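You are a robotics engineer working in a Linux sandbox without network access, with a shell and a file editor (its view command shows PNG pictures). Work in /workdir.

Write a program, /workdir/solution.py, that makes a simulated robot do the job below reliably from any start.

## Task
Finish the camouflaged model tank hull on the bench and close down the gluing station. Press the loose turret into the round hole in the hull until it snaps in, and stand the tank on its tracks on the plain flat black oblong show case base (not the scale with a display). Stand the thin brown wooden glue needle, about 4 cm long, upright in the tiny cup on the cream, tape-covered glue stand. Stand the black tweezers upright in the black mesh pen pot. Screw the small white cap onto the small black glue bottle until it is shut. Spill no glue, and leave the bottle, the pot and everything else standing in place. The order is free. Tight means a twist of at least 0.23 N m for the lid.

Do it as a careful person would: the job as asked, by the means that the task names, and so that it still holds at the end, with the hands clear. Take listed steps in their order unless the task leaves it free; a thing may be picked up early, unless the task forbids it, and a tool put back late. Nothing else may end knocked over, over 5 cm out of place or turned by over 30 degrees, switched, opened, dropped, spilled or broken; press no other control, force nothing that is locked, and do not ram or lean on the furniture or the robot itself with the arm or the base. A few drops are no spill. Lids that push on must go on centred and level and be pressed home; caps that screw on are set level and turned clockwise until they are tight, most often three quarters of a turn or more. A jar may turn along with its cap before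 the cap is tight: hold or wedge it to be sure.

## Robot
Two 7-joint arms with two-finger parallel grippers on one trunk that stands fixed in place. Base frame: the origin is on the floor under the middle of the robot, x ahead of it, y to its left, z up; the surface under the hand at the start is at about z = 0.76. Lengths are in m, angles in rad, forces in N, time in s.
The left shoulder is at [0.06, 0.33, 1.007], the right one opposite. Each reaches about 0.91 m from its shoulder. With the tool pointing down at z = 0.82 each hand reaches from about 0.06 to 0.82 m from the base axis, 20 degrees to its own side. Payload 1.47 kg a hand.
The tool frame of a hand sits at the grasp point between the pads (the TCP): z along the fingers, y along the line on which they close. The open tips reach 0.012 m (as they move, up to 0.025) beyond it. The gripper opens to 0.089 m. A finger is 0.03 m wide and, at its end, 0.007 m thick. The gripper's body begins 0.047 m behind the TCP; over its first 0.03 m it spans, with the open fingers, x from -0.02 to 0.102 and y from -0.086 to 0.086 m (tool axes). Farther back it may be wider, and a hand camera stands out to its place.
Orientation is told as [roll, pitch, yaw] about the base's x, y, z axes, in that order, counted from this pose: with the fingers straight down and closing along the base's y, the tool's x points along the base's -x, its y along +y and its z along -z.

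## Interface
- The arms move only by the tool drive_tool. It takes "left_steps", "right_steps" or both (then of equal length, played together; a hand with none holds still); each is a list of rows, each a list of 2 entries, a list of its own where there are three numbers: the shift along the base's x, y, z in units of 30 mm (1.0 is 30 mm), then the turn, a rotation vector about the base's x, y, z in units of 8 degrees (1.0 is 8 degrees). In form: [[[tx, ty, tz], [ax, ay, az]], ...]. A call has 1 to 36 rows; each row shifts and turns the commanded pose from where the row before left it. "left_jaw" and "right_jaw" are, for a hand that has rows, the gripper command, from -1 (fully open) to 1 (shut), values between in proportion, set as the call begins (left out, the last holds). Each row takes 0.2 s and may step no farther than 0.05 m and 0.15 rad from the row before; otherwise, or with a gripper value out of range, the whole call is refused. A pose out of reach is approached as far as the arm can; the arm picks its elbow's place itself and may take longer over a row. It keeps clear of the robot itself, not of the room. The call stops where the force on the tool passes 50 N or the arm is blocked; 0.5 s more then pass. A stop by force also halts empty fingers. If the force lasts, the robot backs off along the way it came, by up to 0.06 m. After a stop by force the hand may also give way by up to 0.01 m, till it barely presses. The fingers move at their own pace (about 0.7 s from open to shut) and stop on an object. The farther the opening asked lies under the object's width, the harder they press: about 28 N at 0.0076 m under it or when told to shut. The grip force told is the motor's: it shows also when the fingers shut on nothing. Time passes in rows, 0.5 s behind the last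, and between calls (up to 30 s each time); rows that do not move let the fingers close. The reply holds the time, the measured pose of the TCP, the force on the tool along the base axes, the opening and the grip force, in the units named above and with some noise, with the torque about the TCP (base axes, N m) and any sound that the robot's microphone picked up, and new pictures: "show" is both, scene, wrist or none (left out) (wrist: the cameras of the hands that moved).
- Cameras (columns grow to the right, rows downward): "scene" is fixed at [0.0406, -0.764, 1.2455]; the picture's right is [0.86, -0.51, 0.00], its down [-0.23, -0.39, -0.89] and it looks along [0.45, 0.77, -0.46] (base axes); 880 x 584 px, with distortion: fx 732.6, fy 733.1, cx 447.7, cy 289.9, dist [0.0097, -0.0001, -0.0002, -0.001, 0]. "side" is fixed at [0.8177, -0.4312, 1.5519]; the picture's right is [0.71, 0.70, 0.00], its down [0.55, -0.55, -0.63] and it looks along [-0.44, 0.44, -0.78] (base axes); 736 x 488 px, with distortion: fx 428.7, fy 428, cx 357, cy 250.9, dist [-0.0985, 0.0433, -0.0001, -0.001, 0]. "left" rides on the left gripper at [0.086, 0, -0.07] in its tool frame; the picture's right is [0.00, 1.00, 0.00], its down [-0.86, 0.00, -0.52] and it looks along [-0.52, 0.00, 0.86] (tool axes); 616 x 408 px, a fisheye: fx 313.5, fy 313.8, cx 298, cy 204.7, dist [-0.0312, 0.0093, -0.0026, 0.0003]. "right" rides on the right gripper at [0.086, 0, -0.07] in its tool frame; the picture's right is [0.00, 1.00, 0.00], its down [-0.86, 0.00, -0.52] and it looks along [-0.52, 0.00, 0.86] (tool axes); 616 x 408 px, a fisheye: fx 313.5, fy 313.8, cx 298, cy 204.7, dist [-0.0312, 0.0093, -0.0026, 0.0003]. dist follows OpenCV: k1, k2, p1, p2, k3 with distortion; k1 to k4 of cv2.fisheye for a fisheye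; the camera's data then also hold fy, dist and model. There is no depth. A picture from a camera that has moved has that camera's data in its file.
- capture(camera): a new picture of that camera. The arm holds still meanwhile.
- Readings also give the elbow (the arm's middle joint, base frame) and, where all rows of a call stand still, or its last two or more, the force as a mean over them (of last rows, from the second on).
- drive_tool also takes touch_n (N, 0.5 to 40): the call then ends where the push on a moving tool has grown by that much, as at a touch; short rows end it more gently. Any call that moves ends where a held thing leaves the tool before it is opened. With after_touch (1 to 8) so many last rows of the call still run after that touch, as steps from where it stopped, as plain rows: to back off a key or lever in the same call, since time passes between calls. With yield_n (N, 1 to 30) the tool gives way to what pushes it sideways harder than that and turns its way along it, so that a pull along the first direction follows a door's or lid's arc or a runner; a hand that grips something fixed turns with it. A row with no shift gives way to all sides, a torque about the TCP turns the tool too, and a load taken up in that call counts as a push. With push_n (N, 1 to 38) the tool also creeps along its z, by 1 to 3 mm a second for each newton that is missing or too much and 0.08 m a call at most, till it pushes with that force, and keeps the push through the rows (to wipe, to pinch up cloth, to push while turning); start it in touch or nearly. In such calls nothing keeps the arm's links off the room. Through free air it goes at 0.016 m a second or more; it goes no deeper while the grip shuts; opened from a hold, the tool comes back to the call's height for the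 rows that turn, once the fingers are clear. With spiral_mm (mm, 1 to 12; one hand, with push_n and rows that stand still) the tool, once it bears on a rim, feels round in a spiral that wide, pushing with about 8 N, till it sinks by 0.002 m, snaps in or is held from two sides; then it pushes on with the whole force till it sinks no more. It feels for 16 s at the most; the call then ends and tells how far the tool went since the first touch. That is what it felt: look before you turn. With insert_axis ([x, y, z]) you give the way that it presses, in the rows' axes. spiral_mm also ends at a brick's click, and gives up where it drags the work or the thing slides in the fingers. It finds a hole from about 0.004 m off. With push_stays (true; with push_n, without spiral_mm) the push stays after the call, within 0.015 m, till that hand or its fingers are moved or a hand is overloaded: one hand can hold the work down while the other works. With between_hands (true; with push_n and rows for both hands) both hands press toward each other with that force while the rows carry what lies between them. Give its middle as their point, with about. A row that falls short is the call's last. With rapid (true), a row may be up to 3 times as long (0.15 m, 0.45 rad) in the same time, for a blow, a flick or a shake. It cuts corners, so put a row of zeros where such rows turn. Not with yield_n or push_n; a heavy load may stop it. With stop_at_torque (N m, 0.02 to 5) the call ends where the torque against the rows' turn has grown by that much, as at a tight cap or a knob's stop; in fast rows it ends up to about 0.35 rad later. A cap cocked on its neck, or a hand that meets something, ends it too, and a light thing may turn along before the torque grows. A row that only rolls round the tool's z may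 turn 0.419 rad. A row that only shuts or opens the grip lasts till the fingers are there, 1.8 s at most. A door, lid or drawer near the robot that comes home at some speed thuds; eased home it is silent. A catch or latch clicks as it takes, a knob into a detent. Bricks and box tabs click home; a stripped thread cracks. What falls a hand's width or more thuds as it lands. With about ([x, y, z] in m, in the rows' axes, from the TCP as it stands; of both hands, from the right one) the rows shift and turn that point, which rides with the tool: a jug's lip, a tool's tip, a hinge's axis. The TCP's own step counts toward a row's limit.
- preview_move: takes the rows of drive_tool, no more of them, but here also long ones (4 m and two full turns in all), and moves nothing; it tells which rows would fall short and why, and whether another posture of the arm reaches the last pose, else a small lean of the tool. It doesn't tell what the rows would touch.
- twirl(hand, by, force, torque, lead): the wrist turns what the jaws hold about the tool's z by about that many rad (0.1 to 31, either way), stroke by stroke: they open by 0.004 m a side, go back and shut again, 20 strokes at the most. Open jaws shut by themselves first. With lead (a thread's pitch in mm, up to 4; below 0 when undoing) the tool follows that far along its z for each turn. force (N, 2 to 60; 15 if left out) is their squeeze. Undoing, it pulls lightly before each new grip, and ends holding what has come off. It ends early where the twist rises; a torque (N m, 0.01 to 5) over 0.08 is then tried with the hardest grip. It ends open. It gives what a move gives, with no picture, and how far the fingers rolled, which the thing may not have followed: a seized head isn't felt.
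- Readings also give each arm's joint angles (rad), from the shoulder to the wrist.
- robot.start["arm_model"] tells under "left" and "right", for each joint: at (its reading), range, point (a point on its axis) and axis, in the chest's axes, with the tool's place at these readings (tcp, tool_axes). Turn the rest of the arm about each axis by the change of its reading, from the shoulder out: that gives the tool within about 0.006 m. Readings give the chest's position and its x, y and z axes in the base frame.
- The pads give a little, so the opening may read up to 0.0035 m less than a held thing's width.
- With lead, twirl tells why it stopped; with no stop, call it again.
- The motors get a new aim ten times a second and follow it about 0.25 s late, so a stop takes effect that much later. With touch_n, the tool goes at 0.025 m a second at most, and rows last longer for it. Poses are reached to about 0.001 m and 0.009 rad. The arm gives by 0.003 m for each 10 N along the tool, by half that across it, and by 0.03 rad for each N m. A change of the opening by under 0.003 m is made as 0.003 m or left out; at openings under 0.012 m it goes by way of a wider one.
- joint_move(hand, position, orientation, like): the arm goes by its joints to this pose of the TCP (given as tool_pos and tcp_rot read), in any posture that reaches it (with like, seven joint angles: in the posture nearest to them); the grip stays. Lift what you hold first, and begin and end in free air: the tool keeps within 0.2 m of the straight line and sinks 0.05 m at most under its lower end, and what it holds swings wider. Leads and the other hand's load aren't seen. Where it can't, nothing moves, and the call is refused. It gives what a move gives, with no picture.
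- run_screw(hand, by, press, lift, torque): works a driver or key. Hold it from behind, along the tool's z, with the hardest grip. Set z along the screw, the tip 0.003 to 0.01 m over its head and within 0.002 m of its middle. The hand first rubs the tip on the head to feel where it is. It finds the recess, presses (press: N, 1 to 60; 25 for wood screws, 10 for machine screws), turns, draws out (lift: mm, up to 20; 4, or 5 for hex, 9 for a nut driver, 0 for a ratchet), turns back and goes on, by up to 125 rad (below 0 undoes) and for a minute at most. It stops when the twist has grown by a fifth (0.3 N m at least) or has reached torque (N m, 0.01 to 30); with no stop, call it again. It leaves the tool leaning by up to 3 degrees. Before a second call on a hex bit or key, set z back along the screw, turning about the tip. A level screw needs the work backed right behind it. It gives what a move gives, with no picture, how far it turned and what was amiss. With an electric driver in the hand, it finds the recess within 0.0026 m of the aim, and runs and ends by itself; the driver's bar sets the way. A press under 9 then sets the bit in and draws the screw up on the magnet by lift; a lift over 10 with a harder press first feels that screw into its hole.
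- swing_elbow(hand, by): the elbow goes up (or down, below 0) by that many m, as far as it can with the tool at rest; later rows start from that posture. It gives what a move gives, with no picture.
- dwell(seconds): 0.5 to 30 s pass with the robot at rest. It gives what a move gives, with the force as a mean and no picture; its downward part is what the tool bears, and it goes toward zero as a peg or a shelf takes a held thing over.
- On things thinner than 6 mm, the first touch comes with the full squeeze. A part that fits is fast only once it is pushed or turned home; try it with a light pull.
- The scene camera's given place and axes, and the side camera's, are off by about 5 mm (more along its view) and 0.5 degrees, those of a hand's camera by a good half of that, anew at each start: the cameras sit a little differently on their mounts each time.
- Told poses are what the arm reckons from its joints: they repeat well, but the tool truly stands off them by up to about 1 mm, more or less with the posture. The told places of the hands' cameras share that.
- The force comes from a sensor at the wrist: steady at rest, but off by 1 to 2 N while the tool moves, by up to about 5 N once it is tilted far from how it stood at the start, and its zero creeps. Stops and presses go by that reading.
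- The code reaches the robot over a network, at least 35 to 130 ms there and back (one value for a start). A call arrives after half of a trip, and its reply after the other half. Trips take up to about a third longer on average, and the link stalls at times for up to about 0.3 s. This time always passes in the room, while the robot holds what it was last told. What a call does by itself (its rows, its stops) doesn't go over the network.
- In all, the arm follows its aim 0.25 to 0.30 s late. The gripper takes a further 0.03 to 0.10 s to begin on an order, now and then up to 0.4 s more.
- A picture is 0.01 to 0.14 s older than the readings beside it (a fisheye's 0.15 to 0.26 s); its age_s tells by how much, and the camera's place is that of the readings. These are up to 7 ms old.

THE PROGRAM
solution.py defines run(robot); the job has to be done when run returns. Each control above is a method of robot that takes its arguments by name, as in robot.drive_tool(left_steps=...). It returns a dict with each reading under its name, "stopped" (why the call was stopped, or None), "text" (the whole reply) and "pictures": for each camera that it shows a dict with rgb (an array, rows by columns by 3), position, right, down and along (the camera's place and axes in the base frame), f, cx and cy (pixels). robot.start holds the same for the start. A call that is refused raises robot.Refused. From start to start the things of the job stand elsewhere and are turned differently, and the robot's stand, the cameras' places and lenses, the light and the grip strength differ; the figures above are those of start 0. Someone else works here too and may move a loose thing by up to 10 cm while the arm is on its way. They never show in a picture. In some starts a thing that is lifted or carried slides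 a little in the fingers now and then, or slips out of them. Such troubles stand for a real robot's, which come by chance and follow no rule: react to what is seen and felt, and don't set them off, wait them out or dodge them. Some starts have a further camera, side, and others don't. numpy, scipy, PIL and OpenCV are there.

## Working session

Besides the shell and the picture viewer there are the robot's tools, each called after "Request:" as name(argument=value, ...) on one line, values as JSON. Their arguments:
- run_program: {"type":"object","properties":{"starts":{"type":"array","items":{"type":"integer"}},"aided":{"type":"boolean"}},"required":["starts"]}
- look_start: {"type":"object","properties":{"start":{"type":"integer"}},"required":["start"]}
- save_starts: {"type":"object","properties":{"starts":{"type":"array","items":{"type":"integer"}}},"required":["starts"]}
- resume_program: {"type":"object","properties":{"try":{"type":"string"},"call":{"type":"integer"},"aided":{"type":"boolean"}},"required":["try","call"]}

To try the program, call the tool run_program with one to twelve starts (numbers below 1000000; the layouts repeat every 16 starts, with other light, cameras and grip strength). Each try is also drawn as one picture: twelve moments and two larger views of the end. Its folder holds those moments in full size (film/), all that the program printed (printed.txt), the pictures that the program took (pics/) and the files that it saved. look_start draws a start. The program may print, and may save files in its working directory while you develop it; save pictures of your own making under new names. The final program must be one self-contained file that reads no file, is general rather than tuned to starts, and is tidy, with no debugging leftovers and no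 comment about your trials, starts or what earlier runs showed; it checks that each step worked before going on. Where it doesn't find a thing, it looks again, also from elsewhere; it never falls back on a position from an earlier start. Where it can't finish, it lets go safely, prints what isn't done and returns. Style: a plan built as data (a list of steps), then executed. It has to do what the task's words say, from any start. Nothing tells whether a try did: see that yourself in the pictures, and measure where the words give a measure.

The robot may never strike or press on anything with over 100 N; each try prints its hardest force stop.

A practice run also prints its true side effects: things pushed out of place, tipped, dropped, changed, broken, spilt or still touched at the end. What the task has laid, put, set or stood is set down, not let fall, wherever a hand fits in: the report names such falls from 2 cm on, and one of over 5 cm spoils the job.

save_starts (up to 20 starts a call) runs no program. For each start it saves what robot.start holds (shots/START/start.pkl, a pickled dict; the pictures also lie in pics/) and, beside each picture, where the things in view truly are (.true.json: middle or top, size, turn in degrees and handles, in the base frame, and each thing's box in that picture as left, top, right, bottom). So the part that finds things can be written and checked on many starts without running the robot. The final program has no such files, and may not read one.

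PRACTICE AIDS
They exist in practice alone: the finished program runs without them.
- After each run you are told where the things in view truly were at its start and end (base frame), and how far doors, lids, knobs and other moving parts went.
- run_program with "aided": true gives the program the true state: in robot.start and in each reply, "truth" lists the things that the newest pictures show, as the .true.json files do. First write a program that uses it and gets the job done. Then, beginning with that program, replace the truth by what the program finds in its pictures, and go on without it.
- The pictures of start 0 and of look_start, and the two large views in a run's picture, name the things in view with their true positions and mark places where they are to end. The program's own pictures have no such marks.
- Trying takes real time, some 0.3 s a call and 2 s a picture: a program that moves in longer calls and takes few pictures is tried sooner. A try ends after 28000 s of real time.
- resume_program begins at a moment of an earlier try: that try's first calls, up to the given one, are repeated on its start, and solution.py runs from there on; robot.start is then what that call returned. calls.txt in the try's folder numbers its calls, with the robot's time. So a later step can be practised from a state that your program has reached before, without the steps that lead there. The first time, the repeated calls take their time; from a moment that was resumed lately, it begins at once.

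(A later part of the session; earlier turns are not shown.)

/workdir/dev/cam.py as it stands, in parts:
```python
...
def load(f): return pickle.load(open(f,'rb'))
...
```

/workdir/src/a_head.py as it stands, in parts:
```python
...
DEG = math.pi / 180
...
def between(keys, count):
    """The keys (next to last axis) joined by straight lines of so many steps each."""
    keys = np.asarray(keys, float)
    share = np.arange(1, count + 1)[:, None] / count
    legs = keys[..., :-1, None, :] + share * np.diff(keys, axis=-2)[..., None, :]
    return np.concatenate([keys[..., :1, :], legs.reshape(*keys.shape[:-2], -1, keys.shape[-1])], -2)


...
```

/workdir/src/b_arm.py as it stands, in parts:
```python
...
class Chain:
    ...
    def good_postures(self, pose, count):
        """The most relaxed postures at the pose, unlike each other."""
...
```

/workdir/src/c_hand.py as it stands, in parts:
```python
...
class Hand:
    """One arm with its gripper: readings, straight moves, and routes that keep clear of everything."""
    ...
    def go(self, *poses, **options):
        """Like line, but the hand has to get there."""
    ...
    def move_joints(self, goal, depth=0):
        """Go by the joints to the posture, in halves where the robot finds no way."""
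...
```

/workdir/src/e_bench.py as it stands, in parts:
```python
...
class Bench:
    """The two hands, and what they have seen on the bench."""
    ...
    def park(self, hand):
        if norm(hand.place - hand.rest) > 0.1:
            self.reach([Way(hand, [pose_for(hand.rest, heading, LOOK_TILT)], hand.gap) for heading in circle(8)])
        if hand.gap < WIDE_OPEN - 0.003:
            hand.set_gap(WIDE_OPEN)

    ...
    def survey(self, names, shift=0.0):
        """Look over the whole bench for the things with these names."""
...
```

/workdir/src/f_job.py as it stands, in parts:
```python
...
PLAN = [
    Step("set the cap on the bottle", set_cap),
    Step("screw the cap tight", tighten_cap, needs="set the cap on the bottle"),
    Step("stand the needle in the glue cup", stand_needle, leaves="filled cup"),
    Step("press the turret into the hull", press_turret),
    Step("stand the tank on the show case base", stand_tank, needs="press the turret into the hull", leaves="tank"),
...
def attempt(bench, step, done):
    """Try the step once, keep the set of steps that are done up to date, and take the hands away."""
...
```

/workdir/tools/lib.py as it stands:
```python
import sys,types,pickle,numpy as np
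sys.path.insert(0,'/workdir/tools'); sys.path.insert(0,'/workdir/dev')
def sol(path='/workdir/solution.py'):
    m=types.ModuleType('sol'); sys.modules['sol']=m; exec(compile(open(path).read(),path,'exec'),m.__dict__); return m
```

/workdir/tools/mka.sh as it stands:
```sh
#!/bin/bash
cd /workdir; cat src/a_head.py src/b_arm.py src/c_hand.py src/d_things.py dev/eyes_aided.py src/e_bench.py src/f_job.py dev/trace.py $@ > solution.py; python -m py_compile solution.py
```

```bash
cd /workdir; for s in 2 3 6; do echo == $s; grep -v "reach ()" runs/031_start$s/printed.txt | cut -c1-170 | head -52; done
```

```text
== 2
   search [] missing
   reach ('bottle',) right [0.489  0.0423 0.8257] [90. 31.] ->  cost 0.0 cpu 0.1 t 42
   reach ('cap',) right [ 0.5488 -0.2526  0.8907] [120.  31.] -> [ 0.53   -0.22    0.7892] [120.   0.] cost 2.4 cpu 0.2 t 45
   touch False [ 0.5302 -0.2201  0.7901] [120.   0.] aim z 0.7892 F [0.2 0.1 0. ] gap 0.0333
   shut right 0.0173 [ 0.5301 -0.2202  0.7901] [120.   0.] F [0.  0.  0.3]
   reach ('bottle',) right [0.4891 0.0798 0.8831] [120.   0.] -> [0.4891 0.0798 0.8551] [-75.   0.] cost 0.0 cpu 0.2 t 56
      [10 t=56] lid: [0.53, -0.22, 0.768] -90.0 -> [0.49, 0.08, 0.862] -89.0 tilt 1
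   touch True [0.4889 0.08   0.8534] [120.   1.] aim z 0.8431 F [-0.1  0.3  0.3] gap 0.0173
   press '' [0.4912 0.0822 0.8514] [-75.   0.] F [ 0.3 -0.2 10.9]
done: set the cap on the bottle
   reach ('bottle',) left [0.4912 0.1199 0.8757] [270.  31.] -> [0.4912 0.0948 0.8021] [270.  65.] cost 0.0 cpu 24.8 t 110
      [11 t=110] lens glue bottle: [0.489, 0.08, 0.796] 86.0 -> [0.491, 0.084, 0.796] 76.0 tilt 0
      [11 t=110] lid: [0.49, 0.08, 0.862] -89.0 -> [0.491, 0.084, 0.829] 77.0 tilt 0
   touch False [0.4905 0.0962 0.8026] [-90.  65.] aim z 0.8021 F [0.1 1.6 1.8] gap 0.0394
   shut left 0.0258 [0.4904 0.0963 0.8026] [-90.  65.] F [0.2 1.6 1.8]
   reach ('bottle',) right [0.5043 0.0476 0.8816] [290. -45.] -> [0.4898 0.0808 0.8463] [250. -45.] cost 0.0 cpu 2.3 t 125
   shut right 0.0177 [0.4921 0.0794 0.8458] [-70. -45.] F [-0.6  0.2  0.5]
   twist 0.01 False
   shut right 0.0173 [0.4917 0.081  0.8467] [-70. -45.] F [-1.7  0.2  0.4]
   twist 0.294 True
done: screw the cap tight
   reach ('cup',) right [ 0.3433 -0.041   0.8447] [ 0. 31.] ->  cost 0.0 cpu 0.1 t 165
   reach ('needle',) right [0.2853 0.125  0.8257] [ 0. 31.] -> [0.2968 0.125  0.7846] [ 0. 63.] cost 1.1 cpu 0.3 t 168
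      [13 t=168] lid: [0.491, 0.084, 0.829] 77.0 -> [0.491, 0.084, 0.829] -1.0 tilt 0
   touch True [0.2974 0.1249 0.7836] [ 0. 63.] aim z 0.7806 F [-0.2  0.4 -0.1] gap 0.0136
   shut right 0.0037 [0.2983 0.1256 0.7829] [ 0. 64.] F [-0.7 -0.8  5.5]
   reach ('cup',) right [ 0.4004 -0.0512  0.8552] [330. -26.] -> [ 0.4004 -0.0512  0.8232] [330. -26.] cost 0.0 cpu 0.4 t 181
      [14 t=181] glue needle: [0.323, 0.125, 0.762] -90.0 -> [0.382, -0.04, 0.833] -129.0 tilt 0
      [15 t=189] glue needle: [0.382, -0.04, 0.833] -129.0 -> [0.382, -0.038, 0.794] -139.0 tilt 26
done: stand the needle in the glue cup
   reach ('hull',) left [0.4191 0.0779 0.8407] [225.  31.] ->  cost 0.2 cpu 0.1 t 198
   reach ('turret',) left [0.6233 0.2668 0.8297] [ 1. 31.] -> [0.661  0.2675 0.7967] [1. 0.] cost 0.0 cpu 0.2 t 205
   touch False [0.6622 0.2675 0.7965] [1. 0.] aim z 0.7967 F [ 0.  -0.1  0.6] gap 0.0422
   shut left 0.0357 [0.6621 0.2676 0.7964] [1. 0.] F [ 0.1 -0.1  0.4]
   reach ('hull',) left [0.3936 0.0513 0.8284] [-5.  0.] -> [0.3936 0.0513 0.8204] [-5.  0.] cost 0.0 cpu 0.1 t 217
      [18 t=217] model turret: [0.635, 0.267, 0.773] -89.0 -> [0.367, 0.054, 0.805] -95.0 tilt 0
   touch True [0.3945 0.051  0.8137] [-5.  0.] aim z 0.7964 F [ 0.  -0.2  0.3] gap 0.0357
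   press 'snap' [0.3965 0.0508 0.8071] [-5.  1.] F [-1.4  1.8 13.2]
done: press the turret into the hull
   reach ('case',) right [0.2774 0.1644 0.8257] [45. 31.] ->  cost 0.0 cpu 0.1 t 239
      [19 t=239] model tank hull: [0.396, 0.051, 0.771] -95.0 -> [0.399, 0.05, 0.771] -95.0 tilt 0
      [19 t=239] model turret: [0.367, 0.054, 0.805] -95.0 -> [0.369, 0.053, 0.784] -95.0 tilt 0
   reach ('tank',) right [0.359  0.0541 0.8257] [-5. 31.] -> [0.3965 0.0508 0.8092] [-5.  0.] cost 0.0 cpu 0.1 t 243
   touch False [0.3951 0.0509 0.8092] [-5. -0.] aim z 0.8092 F [-0.2  0.2  0.1] gap 0.0459
   shut right 0.0343 [0.3951 0.051  0.8094] [-5.  0.] F [-0.2  0.2  0.2]
   reach ('case',) right [0.3037 0.1917 0.8434] [-13.   0.] -> [0.3037 0.1917 0.8214] [-13.   0.] cost 0.1 cpu 0.1 t 252
      [21 t=252] model tank hull: [0.399, 0.05, 0.771] -95.0 -> [0.308, 0.192, 0.806] -103.0 tilt 0
      [21 t=252] model turret: [0.369, 0.053, 0.784] -95.0 -> [0.278, 0.199, 0.819] -103.0 tilt 0
   touch True [0.3034 0.193  0.8215] [-12.  -0.] aim z 0.8164 F [-0.2  0.2  0.4] gap 0.0343
      [22 t=261] model tank hull: [0.308, 0.192, 0.806] -103.0 -> [0.308, 0.193, 0.783] -103.0 tilt 0
      [22 t=261] model turret: [0.278, 0.199, 0.819] -103.0 -> [0.278, 0.199, 0.796] -103.0 tilt 0
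done: stand the tank on the show case base
== 3
   search [] missing
   reach ('bottle',) right [ 0.438  -0.2367  0.8507] [90. 31.] ->  cost 0.3 cpu 0.1 t 39
   reach ('cap',) right [ 0.5126 -0.2388  0.8557] [150.  31.] -> [ 0.48   -0.22    0.7892] [150.   0.] cost 0.6 cpu 0.2 t 43
   touch False [ 0.4801 -0.2181  0.7882] [150.  -0.] aim z 0.7892 F [-0.2 -0.1 -0.3] gap 0.0331
   shut right 0.0176 [ 0.4801 -0.2192  0.7882] [150.  -0.] F [-0.3  0.   0. ]
   reach ('bottle',) right [ 0.4381 -0.1982  0.8812] [150.  -0.] -> [ 0.4381 -0.1982  0.8532] [-45.  -0.] cost 0.0 cpu 0.2 t 52
      [10 t=52] lid: [0.48, -0.22, 0.768] -90.0 -> [0.439, -0.198, 0.861] -90.0 tilt 0
   touch True [ 0.4387 -0.1962  0.8612] [150.  -0.] aim z 0.8412 F [-0.1 -0.3  0.8] gap 0.0176
   touch True [ 0.436  -0.1983  0.8613] [150.  -0.] aim z 0.8412 F [0.  0.2 1. ] gap 0.0176
   touch True [ 0.4368 -0.1971  0.861 ] [150.  -0.] aim z 0.8412 F [ 0.1 -0.3  0.6] gap 0.0176
   touch True [ 0.4378 -0.1997  0.861 ] [150.   0.] aim z 0.8412 F [-0.3 -0.2  0.8] gap 0.0176
   touch True [ 0.4398 -0.1974  0.8614] [150.  -0.] aim z 0.8412 F [-0.3 -0.2  1.1] gap 0.0176
   touch True [ 0.4385 -0.2004  0.8515] [150.  -0.] aim z 0.8412 F [-0.6 -0.3  1. ] gap 0.0176
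   press '' [ 0.4408 -0.1992  0.8492] [-45.   0.] F [ 1.6 -0.4  5.6]
done: set the cap on the bottle
   reach ('bottle',) left [ 0.4596 -0.1666  0.8757] [240.  31.] -> [ 0.4471 -0.1883  0.8021] [240.  65.] cost 0.0 cpu 15.4 t 110
      [11 t=110] lens glue bottle: [0.438, -0.199, 0.796] -17.0 -> [0.441, -0.199, 0.796] -21.0 tilt 0
      [11 t=110] lid: [0.439, -0.198, 0.861] -90.0 -> [0.441, -0.199, 0.829] 75.0 tilt 0
   touch False [ 0.4476 -0.1896  0.8022] [-120.   65.] aim z 0.8021 F [-0.3  0.1  0.1] gap 0.04
   shut left 0.0265 [ 0.4477 -0.1896  0.8025] [-120.   65.] F [-0.2  0.3  0.4]
   reach ('bottle',) right [ 0.4343 -0.2371  0.8816] [260. -45.] -> [ 0.4384 -0.2012  0.8463] [220. -45.] cost 0.0 cpu 3.2 t 126
   shut right 0.0173 [ 0.4407 -0.2025  0.8465] [-100.  -45.] F [ 2.5 -1.2  0.2]
   twist 0.013 False
   shut right 0.0173 [ 0.4406 -0.2026  0.8462] [-100.  -45.] F [ 1.3 -1.3  0.3]
   twist 0.347 True
done: screw the cap tight
   reach ('cup',) right [ 0.2933 -0.041   0.8447] [ 0. 31.] ->  cost 0.0 cpu 0.1 t 168
   reach ('needle',) right [0.2353 0.125  0.8257] [ 0. 31.] -> [0.2468 0.125  0.7846] [ 0. 63.] cost 0.3 cpu 0.4 t 171
   touch True [0.2469 0.1242 0.7849] [-0. 63.] aim z 0.7806 F [-0.6 -1.   1.3] gap 0.0137
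   shut right 0.0036 [0.2471 0.1244 0.7848] [-0. 63.] F [-1.5 -2.6  7.9]
   reach ('cup',) right [ 0.3511 -0.0537  0.8564] [330. -27.] -> [ 0.3511 -0.0537  0.8244] [330. -27.] cost 0.0 cpu 0.4 t 185
      [14 t=185] glue needle: [0.273, 0.125, 0.762] -90.0 -> [0.331, -0.042, 0.831] -123.0 tilt 0
      [15 t=194] glue needle: [0.331, -0.042, 0.831] -123.0 -> [0.331, -0.038, 0.795] -128.0 tilt 27
done: stand the needle in the glue cup
   reach ('hull',) left [0.3685 0.1648 0.8257] [270.  31.] ->  cost 0.0 cpu 0.1 t 202
   reach ('turret',) left [0.5733 0.2668 0.8297] [ 1. 31.] -> [0.611  0.2675 0.7967] [1. 0.] cost 0.0 cpu 0.2 t 210
   touch False [0.6102 0.2681 0.796 ] [ 1. -0.] aim z 0.7967 F [-0.1 -0.5  0.3] gap 0.0425
   shut left 0.0356 [0.6102 0.268  0.7964] [ 1. -0.] F [-0.3 -0.3  0.3]
   reach ('hull',) left [0.3693 0.1267 0.8284] [-177.   -0.] -> [0.3693 0.1267 0.8204] [-177.   -0.] cost 0.0 cpu 0.1 t 223
      [18 t=223] model turret: [0.585, 0.267, 0.773] -89.0 -> [0.395, 0.128, 0.805] 93.0 tilt 1
   touch True [0.3696 0.1268 0.8089] [-177.   -0.] aim z 0.7964 F [-0.1 -0.5  0.7] gap 0.0356
   press 'snap' [0.371  0.1262 0.8072] [-177.    0.] F [-1.8 -0.1  9.6]
done: press the turret into the hull
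   reach ('case',) left [0.3566 0.2466 0.8257] [225.  31.] ->  cost 0.0 cpu 0.1 t 243
      [19 t=243] model turret: [0.395, 0.128, 0.805] 93.0 -> [0.396, 0.128, 0.784] 93.0 tilt 0
   reach ('tank',) left [0.4086 0.1282 0.8257] [183.  31.] -> [0.371  0.1262 0.8092] [183.   0.] cost 0.0 cpu 0.1 t 245
   touch False [0.3696 0.1255 0.8073] [-177.    0.] aim z 0.8092 F [-0.3 -0.3  0.4] gap 0.0464
   shut left 0.036 [0.3695 0.1252 0.8075] [-177.    0.] F [-0.1  0.1  0.2]
   reach ('case',) left [0.33   0.219  0.8415] [-180.    0.] -> [0.33   0.219  0.8195] [-180.    0.] cost 0.1 cpu 0.1 t 255
      [21 t=255] model tank hull: [0.365, 0.127, 0.771] 93.0 -> [0.326, 0.218, 0.804] 90.0 tilt 0
      [21 t=255] model turret: [0.396, 0.128, 0.784] 93.0 -> [0.356, 0.218, 0.817] 90.0 tilt 0
   touch True [0.3303 0.2181 0.8195] [180.   0.] aim z 0.8145 F [0.4 0.  0.6] gap 0.036
== 6
   search [] missing
   reach ('bottle',) right [ 0.41   -0.2807  0.8507] [90. 31.] ->  cost 0.3 cpu 0.1 t 42
   reach ('cap',) right [ 0.5626 -0.1888  0.8557] [150.  31.] -> [ 0.53   -0.17    0.7892] [150.   0.] cost 0.4 cpu 4.0 t 50
   touch False [ 0.529  -0.1698  0.7892] [150.   0.] aim z 0.7892 F [-0.2  0.   0.3] gap 0.0336
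   shut right 0.0176 [ 0.529  -0.1699  0.7892] [150.   0.] F [-0.2 -0.1  0.2]
   reach ('bottle',) right [ 0.409  -0.2429  0.8822] [150.   0.] -> [ 0.409  -0.2429  0.8542] [-45.   0.] cost 0.0 cpu 0.2 t 60
      [10 t=60] lid: [0.53, -0.17, 0.768] -90.0 -> [0.408, -0.244, 0.862] -90.0 tilt 0
   touch True [ 0.4062 -0.2435  0.8623] [150.   0.] aim z 0.8422 F [-0.6 -0.3  0.6] gap 0.0176
   touch True [ 0.4095 -0.2433  0.8621] [150.   0.] aim z 0.8422 F [-0.5 -0.4 -0.5] gap 0.0176
   touch True [ 0.4082 -0.2427  0.8618] [150.   0.] aim z 0.8422 F [-0.4 -0.2 -0.2] gap 0.0176
   touch True [ 0.4079 -0.244   0.8621] [150.   0.] aim z 0.8422 F [-0.1  0.  -0.2] gap 0.0176
   touch True [ 0.4107 -0.2424  0.8624] [150.  -0.] aim z 0.8422 F [-0.2  0.2  0.3] gap 0.0176
   touch True [ 0.4094 -0.2439  0.8528] [150.   0.] aim z 0.8422 F [-0.4 -0.1  0.3] gap 0.0176
   press '' [ 0.4119 -0.2438  0.8503] [-45.   1.] F [ 0.3 -0.6  7.5]
done: set the cap on the bottle
   reach ('bottle',) left [ 0.4216 -0.2074  0.8757] [255.  31.] -> [ 0.4152 -0.2316  0.8021] [255.  65.] cost 0.0 cpu 11.6 t 113
      [11 t=113] lens glue bottle: [0.41, -0.243, 0.796] -116.0 -> [0.412, -0.243, 0.796] -121.0 tilt 0
      [11 t=113] lid: [0.408, -0.244, 0.862] -90.0 -> [0.412, -0.243, 0.829] 75.0 tilt 0
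   touch False [ 0.4156 -0.2312  0.8025] [-105.   65.] aim z 0.8021 F [ 0.5 -0.8  1.9] gap 0.0396
   shut left 0.026 [ 0.4155 -0.2312  0.8023] [-105.   65.] F [ 0.5 -0.9  2. ]
   reach ('bottle',) right [ 0.4154 -0.2816  0.8816] [275. -45.] -> [ 0.4101 -0.2457  0.8463] [235. -45.] cost 0.0 cpu 3.1 t 130
   shut right 0.0172 [ 0.412  -0.2467  0.8466] [-85. -45.] F [ 0.6 -0.7 -0.2]
   twist -0.009 False
   shut right 0.0172 [ 0.4115 -0.2464  0.8466] [-85. -45.] F [ 0.6 -0.8  0.5]
   twist 0.148 True
   shut right 0.0176 [ 0.4118 -0.247   0.8463] [-85. -45.] F [-1.1 -0.3  0.5]
   twist 0.294 True
done: screw the cap tight
   reach ('cup',) right [0.3433 0.009  0.8447] [ 0. 31.] ->  cost 0.0 cpu 0.1 t 183
setback, stand the needle in the glue cup: the right arm was at the end of its reach
   reach ('cup',) right [0.3544 0.0356 0.8447] [315.  31.] ->  cost 0.0 cpu 0.1 t 200
   reach ('needle',) right [0.2853 0.175  0.8257] [ 0. 31.] -> [0.3032 0.175  0.7877] [ 0. 49.] cost 5.0 cpu 0.3 t 205
setback, stand the needle in the glue cup: the right arm was at the end of its reach
setback on standing clear: the right arm was at the end of its reach
   reach ('hull',) left [0.5104 0.2432 0.8257] [270.  31.] ->  cost 0.0 cpu 0.1 t 213
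   reach ('turret',) left [0.6233 0.3168 0.8297] [ 1. 31.] -> [0.661  0.3175 0.7967] [1. 0.] cost 0.0 cpu 0.1 t 220
   touch False [0.6604 0.3175 0.7968] [1. 0.] aim z 0.7967 F [ 0.4 -0.5 -0.2] gap 0.0416
   shut left 0.0356 [0.6604 0.3175 0.7969] [1. 0.] F [ 0.3 -0.4 -0.2]
   reach ('hull',) left [0.5104 0.2049 0.8289] [96.  0.] -> [0.5104 0.2049 0.8209] [96.  0.] cost 0.0 cpu 0.1 t 232
      [17 t=232] model turret: [0.635, 0.317, 0.773] -89.0 -> [0.513, 0.18, 0.805] 7.0 tilt 0
   touch True [0.511  0.2058 0.8093] [96.  0.] aim z 0.7969 F [ 0.4 -0.4  0. ] gap 0.0356
   press 'snap' [0.5121 0.2053 0.8077] [97.  1.] F [-1.2 -0.1 10.4]
done: press the turret into the hull
   reach ('case',) left [0.38   0.2183 0.8257] [90. 31.] ->  cost 0.0 cpu 0.1 t 266
      [18 t=266] model turret: [0.513, 0.18, 0.805] 7.0 -> [0.515, 0.18, 0.784] 7.0 tilt 0
   reach ('tank',) left [0.516  0.1678 0.8257] [96. 31.] -> [0.5121 0.2053 0.8092] [96.  0.] cost 0.0 cpu 0.1 t 268
   touch False [0.5117 0.2076 0.81  ] [96.  0.] aim z 0.8092 F [ 0.2 -0.2 -0.6] gap 0.0461
   shut left 0.0349 [0.5118 0.2076 0.8102] [96.  0.] F [ 0.3 -0.1 -0.4]
setback, stand the tank on the show case base: the tank slipped out of the fingers
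      [20 t=286] model tank hull: [0.51, 0.209, 0.771] 6.0 -> [0.512, 0.214, 0.771] 6.0 tilt 0
      [20 t=286] model turret: [0.515, 0.18, 0.784] 7.0 -> [0.515, 0.184, 0.784] 6.0 tilt 0
      [24 t=301] lid: [0.412, -0.243, 0.829] 75.0 -> [0.412, -0.243, 0.829] 2.0 tilt 0
```

```bash
cd /workdir; head -c 1500 runs/031_start5/calls.txt; echo; grep -c . runs/031_start5/calls.txt; sed -n '95,112p' runs/031_start5/calls.txt | cut -c1-400; grep -l spiral dev/*.py
```

```text
1 3.3 s drive_tool
2 6.1 s drive_tool
3 6.1 s capture
4 9.0 s drive_tool
5 9.1 s capture
6 11.6 s drive_tool
7 11.7 s capture
8 14.4 s drive_tool
9 14.4 s capture
10 17.8 s drive_tool
11 20.3 s drive_tool
12 20.4 s capture
13 24.5 s drive_tool
14 24.5 s capture
15 27.2 s drive_tool
16 27.3 s capture
17 30.2 s drive_tool
18 30.2 s capture
19 33.6 s drive_tool
20 36.4 s drive_tool
21 37.8 s joint_move
22 39.2 s joint_move
23 41.1 s drive_tool
24 41.1 s capture
25 44.7 s drive_tool
26 44.7 s capture
27 46.2 s drive_tool
28 47.8 s drive_tool
29 50.2 s drive_tool
30 51.4 s drive_tool
31 54.3 s drive_tool
32 54.3 s capture
33 55.6 s drive_tool
34 56.7 s drive_tool
35 57.9 s drive_tool
36 59.0 s drive_tool
37 60.3 s drive_tool
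38 61.4 s drive_tool
39 62.7 s drive_tool
40 63.8 s drive_tool
41 65.0 s drive_tool
42 66.2 s drive_tool
43 67.5 s drive_tool
44 68.6 s drive_tool
45 69.9 s drive_tool
46 71.1 s drive_tool
47 72.3 s drive_tool
48 73.5 s drive_tool
49 74.8 s drive_tool
50 76.0 s drive_tool
51 77.3 s drive_tool
52 78.4 s drive_tool
53 79.7 s drive_tool
54 80.8 s drive_tool
55 82.1 s drive_tool
56 83.9 s drive_tool
57 89.3 s drive_tool
58 90.1 s drive_tool
59 91.0 s drive_tool
60 92.4 s drive_tool
61 93.4 s drive_tool
62 94.2 s drive_tool
63 95.5 s drive_tool
64 99.2 s drive_tool
65 110.6 s drive_tool
66 110.7 s capture
67 111.9 s drive_tool
68 114.1 s drive_tool
69 116.1 s drive_tool
70 117.1 s drive_tool
71 118.3 s drive_tool
72 125.3 s drive_tool
73 126.3 s drive_tool
74 127.5
211
95 171.4 s drive_tool
96 172.3 s drive_tool
97 173.8 s drive_tool
98 174.8 s drive_tool
99 178.9 s drive_tool
100 178.9 s capture
101 180.7 s drive_tool
102 182.8 s joint_move
103 184.8 s joint_move
104 186.4 s drive_tool
105 186.5 s capture
106 187.7 s drive_tool
107 190.2 s drive_tool
108 192.9 s drive_tool
109 194.5 s drive_tool
110 198.6 s drive_tool
111 198.6 s capture
112 199.8 s drive_tool
dev/e19.py
dev/e8.py
```

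View /workdir/runs/031_start5/film.png

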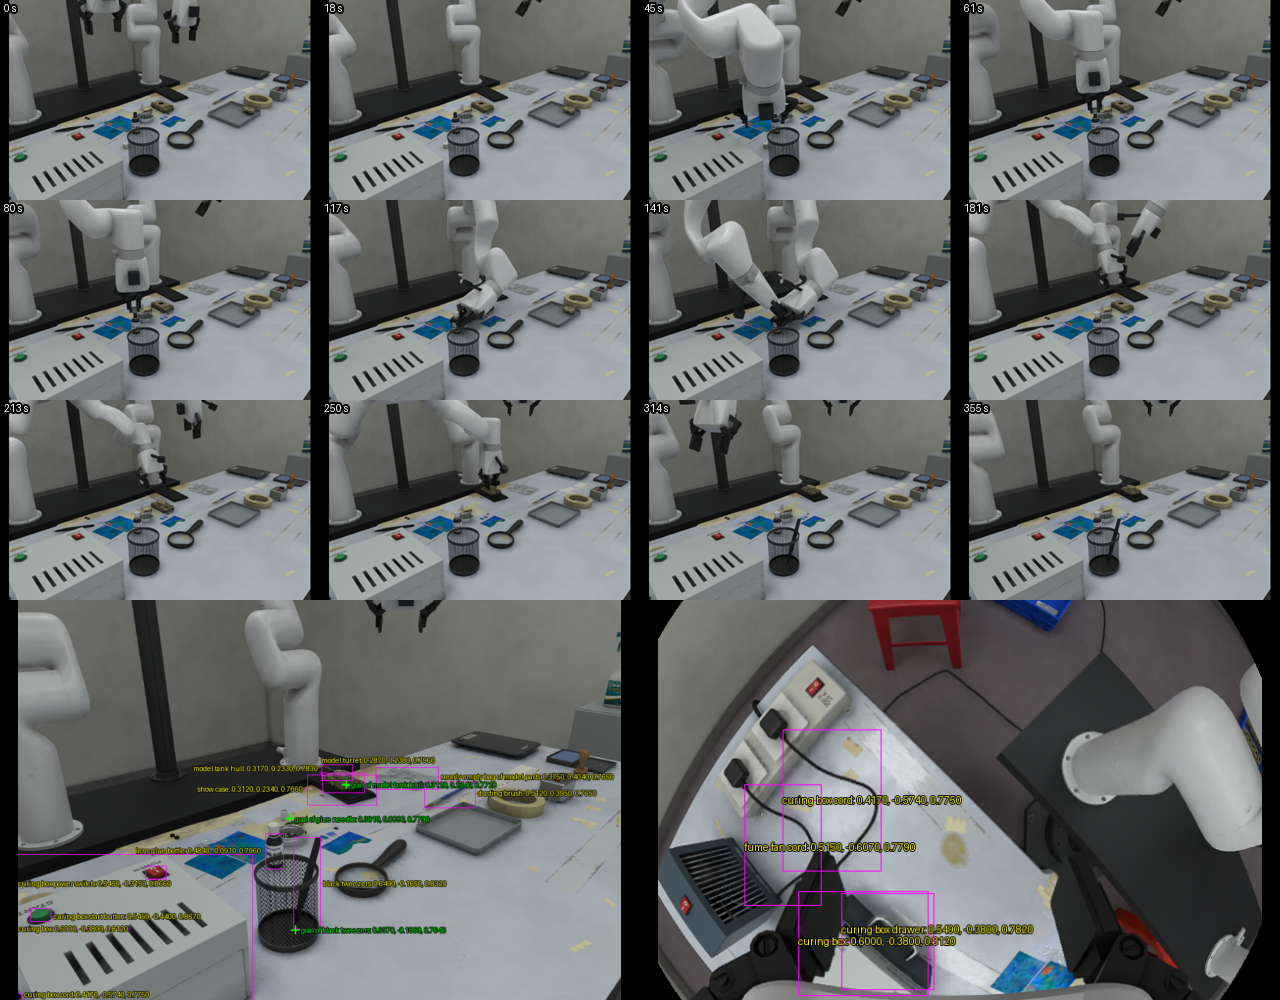

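```bash
cd /workdir; cat > dev/e21.py <<'EOF'

def _t2():
    d0=Hand.drive
    def drive(self,rows,gap=None,**o):
        q0=self.joints; p0=self.pose
        r=d0(self,rows,gap,**o)
        if any('out of reach' in k for k in r):
            print('OUT',np.round(p0,3),np.round(q0,2),'->',np.round(self.pose,3),np.round(self.joints,2)); print(r['text'][:1500]); print([k for k in r if 'reach' in k])
        return r
    Hand.drive=drive
_t2()
def run(robot):
    bench = Bench(robot)
    bench.survey(["curing box", "bottle", "pot", "case", "hull", "stand", "cup", "turret", "cap", "tweezers", "needle"])
    attempt(bench,PLAN[2],set())
EOF
tools/mka.sh dev/e21.py; cat dev/e8.py; cat dev/e19.py | grep -n spiral
```

```text
def run(robot):
    b=B(robot); h='left'
    def tr():
        b.shot(h,'x'); print('    ',truth(b,'model turret'),truth(b,'model tank hull'))
    R=ori(-16); a=-R[:,0]
    hole=np.array([0.368,0.074,0])-0.003*a
    g=hole+0.002*a+[0,0.002,0]
    b.move(h,g+[0,0,0.825],R); tr()
    rep=b.move(h,g+[0,0,0.80],R,step=0.003,touch_n=3); tell(b,h,'touch',rep); tr()
    rep=b.still(h,2,push_n=10,spiral_mm=4); tell(b,h,'spiral',rep); print(rep['text']); tr()
    rep=b.still(h,8,push_n=25); tell(b,h,'push',rep); print(rep['text']); tr()
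    rep=b.move(h,b.pose(h)[0]+[0,0,0.015],step=0.003); tell(b,h,'lift',rep); tr()
    rep=b.move(h,b.pose(h)[0]-[0,0,0.02],step=0.003,touch_n=3); tell(b,h,'down',rep); tr()
    b.still(h,1,jaw(0.05)); b.move(h,b.pose(h)[0]+[0,0,0.06]); tr()
38:        rep=h.drive(np.zeros((2,6)),push_n=8,spiral_mm=3); d.tell(h,'spiral',rep); d.shot(h.side,'down'); d.show('lid','lens glue bottle')
```

Request:
run_program(starts=[5], aided=true)

```text
start 5: the program ran to its end; ended at 82 s after 47 calls; force stops 0; side effects: none; picture: runs/032_start5/film.png
truly, at the start (base frame, m): model tank hull middle [0.396, 0.101, 0.771], turned -95.0 degrees; case top [0.312, 0.234, 0.772], turned -99.0 degrees; glue needle middle [0.323, 0.175, 0.762], turned -90.0 degrees; glue cup top [0.381, 0.009, 0.779], turned -90.0 degrees; black tweezers middle [0.314, -0.24, 0.764], turned -115.0 degrees; pen pot top [0.637, -0.186, 0.764], turned 156.0 degrees; lens glue bottle middle [0.479, -0.094, 0.796], turned 20.0 degrees; show case middle [0.312, 0.234, 0.766], turned -99.0 degrees; model stowage box middle [0.455, 0.08, 0.761], turned 20.0 degrees; foil snippet middle [0.466, 0.058, 0.76], its own corners [[0.458, 0.067, 0.76], [0.456, 0.051, 0.76], [0.474, 0.049, 0.76], [0.476, 0.065, 0.76]], 100% lying open; foil snippet middle [0.465, 0.038, 0.76], its own corners [[0.455, 0.042, 0.76], [0.457, 0.03, 0.76], [0.475, 0.034, 0.76], [0.473, 0.046, 0.76]], 100% lying open; foil offcut middle [0.508, 0.051, 0.76], its own corners [[0.48, 0.091, 0.76], [0.489, 0.007, 0.76], [0.533, 0.011, 0.76], [0.535, 0.097, 0.76]], 100% lying open; model road wheel middle [0.426, 0.022, 0.762], turned -69.0 degrees; taped glue stand middle [0.377, 0.011, 0.779], turned -97.0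 degrees; rolled tape scrap middle [0.412, 0.016, 0.762], turned 7.0 degrees; holographic foil sheet middle [0.395, -0.091, 0.76], its own corners [[0.332, -0.065, 0.76], [0.349, -0.142, 0.765], [0.458, -0.118, 0.76], [0.441, -0.04, 0.76]], 100% lying open
truly, at the end (base frame, m): model tank hull middle [0.396, 0.101, 0.771], turned -95.0 degrees; case top [0.312, 0.234, 0.772], turned -99.0 degrees; glue needle middle [0.38, 0.006, 0.794], turned -98.0 degrees; glue cup top [0.381, 0.009, 0.779], turned -90.0 degrees; black tweezers middle [0.314, -0.24, 0.764], turned -115.0 degrees; pen pot top [0.637, -0.186, 0.764], turned 156.0 degrees; lens glue bottle middle [0.479, -0.094, 0.796], turned 20.0 degrees; curing box start button middle [0.545, -0.44, 0.867], slid to -0.0 (shut 0.0, open 0.004); nearly empty bag of model parts middle [0.375, 0.404, 0.765]; curing box power switch middle [0.545, -0.315, 0.866], turned to 8.0 degrees (shut 8.0, open -8.0); curing box cord middle [0.417, -0.574, 0.775]; show case middle [0.312, 0.234, 0.766], turned -99.0 degrees; black tweezers leaf middle [0.321, -0.234, 0.764], turned to -0.0 degrees (shut 0.0, open 2.0); dusting brush middle [0.512, 0.395, 0.765], turned -86.0 degrees; curing box middle [0.6, -0.38, 0.812], turned -90.0 degrees; curing box drawer middle [0.549, -0.38, 0.782], slid to 0.0 (shut 0.0, open 0.15)
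truly, parts that move: curing box start button slides from 0 (shut) to 4 (open) mm: -0 at the start, -0 to -0 on the way, -0 at the end; zero button slides from 0 (shut) to 4 (open) mm: -0 at the start, -0 to -0 on the way, -0 at the end; count button slides from 0 (shut) to 5 (open) mm: -0 at the start, -0 to -0 on the way, -0 at the end; curing box power switch turns from 8 (shut) to -8 (open) degrees: 8 at the start, 8 to 8 on the way, 8 at the end; black tweezers leaf turns from 0 (shut) to 2 (open) degrees: -0 at the start, -0 to -0 on the way, -0 at the end; curing box drawer slides from 0 (shut) to 150 (open) mm: 0 at the start, 0 to 0 on the way, 0 at the end; fume fan switch turns from 8 (shut) to -8 (open) degrees: 8 at the start, 8 to 8 on the way, 8 at the end
   reach () right [ 0.3  -0.44  1.12] [135.  31.] ->  cost 0.0 cpu 0.1 t 3
   reach () left [0.3566 0.3566 0.9757] [225.  31.] ->  cost 0.0 cpu 0.1 t 6
   reach () left [0.58   0.3677 0.9757] [270.  31.] ->  cost 0.0 cpu 0.1 t 9
   reach () left [0.58   0.1377 0.9757] [270.  31.] ->  cost 0.0 cpu 0.1 t 12
   reach () left [0.3566 0.1266 0.9757] [225.  31.] ->  cost 0.0 cpu 0.1 t 14
   reach () left [0.3  0.44 1.12] [225.  31.] ->  cost 0.0 cpu 0.1 t 18
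   reach () right [ 0.3566 -0.3566  0.9757] [135.  31.] ->  cost 0.0 cpu 0.1 t 20
   reach () right [ 0.5534 -0.3566  0.9757] [45. 31.] ->  cost 0.0 cpu 0.1 t 24
   reach () right [ 0.5534 -0.1266  0.9757] [45. 31.] ->  cost 0.0 cpu 0.1 t 27
   reach () right [ 0.33   -0.1377  0.9757] [90. 31.] ->  cost 0.0 cpu 0.1 t 30
   reach () right [ 0.3  -0.44  1.12] [90. 31.] ->  cost 0.0 cpu 0.1 t 33
   search [] missing
   reach ('cup',) right [ 0.381  -0.0287  0.8447] [90. 31.] ->  cost 0.0 cpu 0.1 t 42
   reach ('needle',) right [0.2853 0.175  0.8257] [ 0. 31.] -> [0.3032 0.175  0.7877] [ 0. 49.] cost 7.5 cpu 0.4 t 51
   touch True [0.3037 0.1746 0.7868] [-0. 49.] aim z 0.7837 F [0.  0.2 0.7] gap 0.0132
   shut right 0.0036 [0.3035 0.1751 0.7864] [ 0. 49.] F [-0.7 -1.3  5.9]
   reach ('cup',) right [0.4056 0.0027 0.85  ] [345. -41.] -> [0.4056 0.0027 0.818 ] [345. -41.] cost 0.3 cpu 0.3 t 68
      [10 t=68] glue needle: [0.323, 0.175, 0.762] -90.0 -> [0.382, 0.009, 0.832] -103.0 tilt 0
   reach () right [0.3433 0.009  0.8447] [ 0. 31.] ->  cost 0.0 cpu 0.2 t 76
      [11 t=76] glue needle: [0.382, 0.009, 0.832] -103.0 -> [0.38, 0.006, 0.794] -98.0 tilt 26
done: stand the needle in the glue cup
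   reach () right [ 0.3  -0.44  1.12] [225.  31.] ->  cost 0.0 cpu 0.1 t 82
```

```bash
cd /workdir; sed -n '86,99p' runs/031_start5/calls.txt; grep -n "arm_model" dev/*.py tools/*.py | head; cat tools/fake2.py tools/dbg.py; python - <<'EOF'
import pickle,numpy as np
for n in (12,13):
    d=pickle.load(open(f'runs/031_start5/{n:03d}_v.pkl','rb'))
    s=d['state']; print(n,s['time_s'],s['right_joint angles'],s['right_tool_pos'],s['right_tcp_rot'],s['left_joint angles'],s['left_tool_pos'])
print(s.keys())
EOF
```

```text
86 152.6 s drive_tool
87 153.6 s drive_tool
88 154.8 s drive_tool
89 156.4 s drive_tool
90 157.9 s joint_move
91 159.5 s joint_move
92 160.3 s drive_tool
93 165.9 s drive_tool
94 165.9 s capture
95 171.4 s drive_tool
96 172.3 s drive_tool
97 173.8 s drive_tool
98 174.8 s drive_tool
99 178.9 s drive_tool
dev/aid.py:21:        p=h.pose; x={} if rep is None else {k:v for k,v in rep.items() if not k.startswith(('left','right','chest')) and k not in('time_s','text','pictures','truth','arm_model') and v is not None and not k.startswith('stopped in')}
dev/eyes_aided.py:38:        d['state']={k:v for k,v in hand.readings.items() if k not in('pictures','text','arm_model')}; d['state']['truth']=rep.get('truth'); d['side']=hand.side; d['held']=hand.hold.name if hand.hold else None
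dev/kin.py:44:    k=Kin(b.r.start['arm_model'][h],np.array([0,0,1.007]))
dev/old_c_hand.py:29:        self.chain = Chain(robot.start["arm_model"][side], robot.start["chest position"])
tools/fake.py:11:        s.ch={h:G['Chain'](s.start['arm_model'][h],s.start['chest position']) for h in('left','right')}
tools/fk0.py:13:    m=st['arm_model'][h]
tools/fk0.py:19:    p,R,_=fk(st['arm_model'][h],d[h+'_joint angles'])
"""kinematic dry run of the aided program"""
import sys,os,time,pickle,glob,json,numpy as np
sys.path.insert(0,'/workdir/tools')
from lib import sol
from fake import Fake
def run(start):
    m=sol(); f=Fake(m.__dict__,start,verbose=False); T={t['name']+('' if 'centre' in t else '^'):t for t in f.start['truth']}
    cup=np.array(T['glue cup^']['top'])
    T.setdefault('lid',dict(name='lid',centre=list(cup+[0.149,-0.179,-0.011]),yaw=0,tilt=0,foot_top_z=[0.76,0.776]))
    T.setdefault('model turret',dict(name='model turret',centre=list(cup+[0.254,0.308,-0.006]),yaw=-89,tilt=0,foot_top_z=[0.764,0.782]))
    T.setdefault('curing box',dict(name='curing box',centre=list(cup+[0.219,-0.389,0.033]),yaw=-89,tilt=0))
    f.capture=lambda camera:{'pictures':{camera:{}},'truth':list(T.values())}
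    d0=f.drive_tool; W={0.033:0.0172,0.042:0.0335,0.046:0.0335,0.02:0.002,0.0135:0.0035,0.04:0.0265,0.028:0.0172}
    def drive(**k):
        old=dict(f.gap); r=d0(**k)
        for h in('left','right'):
            if k.get(h+'_jaw')==1: f.gap[h]=r[h+'_finger_gap']=W[round(old[h],4)]
        if 'touch_n' in k: r['stopped']='touch'
        if 'push_n' in k: r['heard']='snap'
        return r
    f.drive_tool=drive
    c=[0]
    def twist(h,a): c[0]+=1; return 0.3*(c[0]%3!=1)
    m.twist=twist; m.SHOOT=False
    def confirm(self,name): self.view_from_above(self.hands,self.things[name].place)
    m.Bench.confirm=confirm
    t0=m.true_thing
    m.true_thing=lambda T,n:t0(T,n)
    os.makedirs('/tmp/fk',exist_ok=True); cwd=os.getcwd(); os.chdir('/tmp/fk'); t=time.process_time()
    try: m.run(f)
    finally: os.chdir(cwd)
    print('START',start,'cpu %.0f'%(time.process_time()-t),'calls',f.calls,'jmoves',len(f.log),'time %.0f'%f.t)
for s in sys.argv[1:]: run(int(s))
import sys,numpy as np,math
sys.path.insert(0,'/workdir/tools')
from lib import sol
from fake import Fake
def setup(start):
    m=sol(); f=Fake(m.__dict__,start,verbose=False); T={t['name']+('' if 'centre' in t else '^'):t for t in f.start['truth']}
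    cup=np.array(T['glue cup^']['top'])
    T.setdefault('lid',dict(name='lid',centre=list(cup+[0.149,-0.179,-0.011]),yaw=0,tilt=0,foot_top_z=[0.76,0.776]))
    T.setdefault('model turret',dict(name='model turret',centre=list(cup+[0.254,0.308,-0.006]),yaw=-89,tilt=0,foot_top_z=[0.764,0.782]))
    T.setdefault('curing box',dict(name='curing box',centre=list(cup+[0.219,-0.389,0.033]),yaw=-89,tilt=0))
    b=m.Bench(f); m.SHOOT=False
    for h in b.hands: b.park(h)
    b.things={n:m.true_thing(T,n) for n in ["curing box", "bottle", "pot", "case", "hull", "stand", "cup", "turret", "cap", "tweezers", "needle"]}
    return m,b
if __name__=='__main__':
  for s in range(16):
    m,b=setup(s); name='tweezers'; th=b.things[name]; print('start',s,th.place,round(th.angle/m.DEG))
    for turned,tilt in [(0,56),(0,46),(0,36),(0,26),(180,-36),(180,-26)]:
        m.GRIPS[name].slants=[(turned*m.DEG,tilt*m.DEG,0)]; out=[]
        for h in b.hands:
            w=m.grip_ways(name,th,[h]); w1=m.cleared(b.room(),w,h.gap,h.load); w2=m.feasible(b.room(name),w1)
            r=h.joint_routes(b.room(),w2); q=h.chain.postures(w[0].poses[-1])
            out.append('%s clr %d feas %s nq %3d best %s'%(h.side[0],len(w1),'%.1f'%w2[0].cost if w2 else ' - ',len(q),'%.1f'%min(x.cost for x in r) if r else ' - '))
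        print('    ',turned,tilt,out)
12 165.9 [0.792, 0.599, 0.264, 1.592, -0.41, 1.475, 2.766] [0.3804, 0.0462, 0.8438] [0.0, 0.544, 1.567] [-0.728, -0.442, -0.058, 2.053, 0.37, 1.908, -2.297] [0.3003, 0.44, 1.1201]
13 178.9 [2.217, 0.693, -1.002, 2.04, 0.056, 0.614, 1.412] [0.291, 0.166, 0.8256] [0.002, 0.539, 3.044] [-0.23, 0.26, 0.538, 2.229, 0.414, 0.993, -2.334] [0.4197, 0.1273, 0.8264]
dict_keys(['stopped', 'time_s', 'left_tool_pos', 'left_tcp_rot', 'left_wrist_force', 'left_moment', 'left_finger_gap', 'left_gripper_force', 'left_joint angles', 'left_elbow', 'right_tool_pos', 'right_tcp_rot', 'right_wrist_force', 'right_moment', 'right_finger_gap', 'right_gripper_force', 'right_joint angles', 'right_elbow', 'chest position', 'chest axes', 'truth', "right joints allow a turn about the tool's z of", "left joints allow a turn about the tool's z of", 'left_mean force', 'right_mean force', 'stopped in row 3 (right hand)', 'stopped in row 4 (right hand)', 'stopped in row 6 (right hand)', 'stopped in row 17 (right hand)', 'right hand out of reach, approached as far as the arm can'])
```

```bash
cd /workdir; cat > dev/e21.py <<'EOF'

def _t2():
    d0=Hand.drive
    def drive(self,rows,gap=None,**o):
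        q0=self.joints; p0=self.pose
        pv=self.robot.preview_move(**{f"{self.side}_steps":[[(row[:3] / 0.03).tolist(), (row[3:] / (8 * DEG)).tolist()] for row in np.asarray(rows, float)]})
        print('PREVIEW',{k:v for k,v in pv.items() if k not in('truth','pictures')})
        r=d0(self,rows,gap,**o)
        if any('out of reach' in k for k in r):
            print('OUT',np.round(p0,3),np.round(q0,2),'->',np.round(self.pose,3),np.round(self.joints,2)); print(r['text'][:1500]); print([(k,r[k]) for k in r if 'reach' in k])
        return r
    Hand.drive=drive
def run(robot):
    bench = Bench(robot)
    L,R=bench.hands
    print(R.chain.limits)
    bench.park(L)
    q=np.array([0.792, 0.599, 0.264, 1.592, -0.41, 1.475, 2.766])
    for k in between([R.joints,R.chain.good_postures(np.array([0.38,0.046,1.0,270*DEG,31*DEG]),1)[0]],4)[1:]: R.move_joints(k)
    R.move_joints(q); print(R.joints,R.pose)
    _t2()
    try: R.go(np.array([0.33,0.11,0.85,315*DEG,31*DEG]),np.array([0.2853,0.175,0.85,0,31*DEG]),np.array([0.2853,0.175,0.8357,0,31*DEG]))
    except Setback as s: print(s)
    print(R.joints,R.readings['right_elbow'])
    for p in ([0.3032,0.175,0.82,0,49*DEG],[0.2968,0.175,0.82,0,63*DEG]):
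        try: R.go(np.array(p))
        except Setback as s: print(s)
        print(R.joints,R.readings['right_elbow'])
EOF
tools/mka.sh dev/e21.py
```

```text
(no output)
```

Request:
run_program(starts=[5], aided=true)

```text
start 5: the program ran to its end; ended at 19 s after 12 calls; force stops 0; side effects: none; picture: runs/033_start5/film.png
truly, at the start (base frame, m): model tank hull middle [0.396, 0.101, 0.771], turned -95.0 degrees; case top [0.312, 0.234, 0.772], turned -99.0 degrees; glue needle middle [0.323, 0.175, 0.762], turned -90.0 degrees; glue cup top [0.381, 0.009, 0.779], turned -90.0 degrees; black tweezers middle [0.314, -0.24, 0.764], turned -115.0 degrees; pen pot top [0.637, -0.186, 0.764], turned 156.0 degrees; lens glue bottle middle [0.479, -0.094, 0.796], turned 20.0 degrees; show case middle [0.312, 0.234, 0.766], turned -99.0 degrees; model stowage box middle [0.455, 0.08, 0.761], turned 20.0 degrees; foil snippet middle [0.466, 0.058, 0.76], its own corners [[0.458, 0.067, 0.76], [0.456, 0.051, 0.76], [0.474, 0.049, 0.76], [0.476, 0.065, 0.76]], 100% lying open; foil snippet middle [0.465, 0.038, 0.76], its own corners [[0.455, 0.042, 0.76], [0.457, 0.03, 0.76], [0.475, 0.034, 0.76], [0.473, 0.046, 0.76]], 100% lying open; foil offcut middle [0.508, 0.051, 0.76], its own corners [[0.48, 0.091, 0.76], [0.489, 0.007, 0.76], [0.533, 0.011, 0.76], [0.535, 0.097, 0.76]], 100% lying open; model road wheel middle [0.426, 0.022, 0.762], turned -69.0 degrees; taped glue stand middle [0.377, 0.011, 0.779], turned -97.0 degrees; rolled tape scrap middle [0.412, 0.016, 0.762], turned 7.0 degrees; holographic foil sheet middle [0.395, -0.091, 0.76], its own corners [[0.332, -0.065, 0.76], [0.349, -0.142, 0.765], [0.458, -0.118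, 0.76], [0.441, -0.04, 0.76]], 100% lying open
truly, at the end (base frame, m): model tank hull middle [0.396, 0.101, 0.771], turned -95.0 degrees; case top [0.312, 0.234, 0.772], turned -99.0 degrees; glue needle middle [0.323, 0.175, 0.762], turned -90.0 degrees; glue cup top [0.381, 0.009, 0.779], turned -90.0 degrees; black tweezers middle [0.314, -0.24, 0.764], turned -115.0 degrees; pen pot top [0.637, -0.186, 0.764], turned 156.0 degrees; lens glue bottle middle [0.479, -0.094, 0.796], turned 20.0 degrees; show case middle [0.312, 0.234, 0.766], turned -99.0 degrees; taped glue stand middle [0.377, 0.011, 0.779], turned -97.0 degrees; model stowage box middle [0.455, 0.08, 0.761], turned 20.0 degrees; rolled tape scrap middle [0.412, 0.016, 0.762], turned 7.0 degrees; model road wheel middle [0.426, 0.022, 0.762], turned -69.0 degrees; foil snippet middle [0.466, 0.058, 0.76], its own corners [[0.458, 0.067, 0.76], [0.456, 0.051, 0.76], [0.474, 0.049, 0.76], [0.476, 0.065, 0.76]], 100% lying open; foil snippet middle [0.465, 0.038, 0.76], its own corners [[0.455, 0.042, 0.76], [0.457, 0.03, 0.76], [0.475, 0.034, 0.76], [0.473, 0.046, 0.76]], 100% lying open; model stowage box middle [0.415, -0.019, 0.766], turned -61.0 degrees; model stowage box middle [0.433, -0.01, 0.766], turned 5.0 degrees
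truly, parts that move: curing box power switch turns from 8 (shut) to -8 (open) degrees: 8 at the start, 8 to 8 on the way, 8 at the end
[[-3.05433  3.05433]
 [-2.02458  2.05949]
 [-3.05433  3.05433]
 [ 0.48     3.15905]
 [-3.05433  3.05433]
 [-1.65806  3.10669]
 [-3.05433  3.05433]]
   reach () left [0.3  0.44 1.12] [225.  31.] ->  cost 0.0 cpu 0.1 t 3
[ 0.792  0.606  0.267  1.581 -0.414  1.485  2.768] [ 0.3798      0.0467      0.8433     -1.57364144  0.55200089]
PREVIEW {'stopped': None, 'text': 'every row is in reach', 'every row is in reach': ''}
[ 0.894  0.429  0.454  1.984 -0.977  0.885  1.995] [0.1451, -0.187, 1.2539]
PREVIEW {'stopped': None, 'text': 'every row is in reach', 'every row is in reach': ''}
[ 1.066  0.51   0.347  1.983 -1.319  1.037  2.306] [0.134, -0.1582, 1.2388]
PREVIEW {'stopped': None, 'text': 'every row is in reach', 'every row is in reach': ''}
[ 1.21   0.586  0.3    1.974 -1.471  1.251  2.487] [0.117, -0.1339, 1.223]
```

```bash
cd /workdir; cat runs/033_start5/printed.txt | cut -c1-1500
```

```text
[[-3.05433  3.05433]
 [-2.02458  2.05949]
 [-3.05433  3.05433]
 [ 0.48     3.15905]
 [-3.05433  3.05433]
 [-1.65806  3.10669]
 [-3.05433  3.05433]]
   reach () left [0.3  0.44 1.12] [225.  31.] ->  cost 0.0 cpu 0.1 t 3
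[ 0.792  0.606  0.267  1.581 -0.414  1.485  2.768] [ 0.3798      0.0467      0.8433     -1.57364144  0.55200089]
PREVIEW {'stopped': None, 'text': 'every row is in reach', 'every row is in reach': ''}
[ 0.894  0.429  0.454  1.984 -0.977  0.885  1.995] [0.1451, -0.187, 1.2539]
PREVIEW {'stopped': None, 'text': 'every row is in reach', 'every row is in reach': ''}
[ 1.066  0.51   0.347  1.983 -1.319  1.037  2.306] [0.134, -0.1582, 1.2388]
PREVIEW {'stopped': None, 'text': 'every row is in reach', 'every row is in reach': ''}
[ 1.21   0.586  0.3    1.974 -1.471  1.251  2.487] [0.117, -0.1339, 1.223]
```

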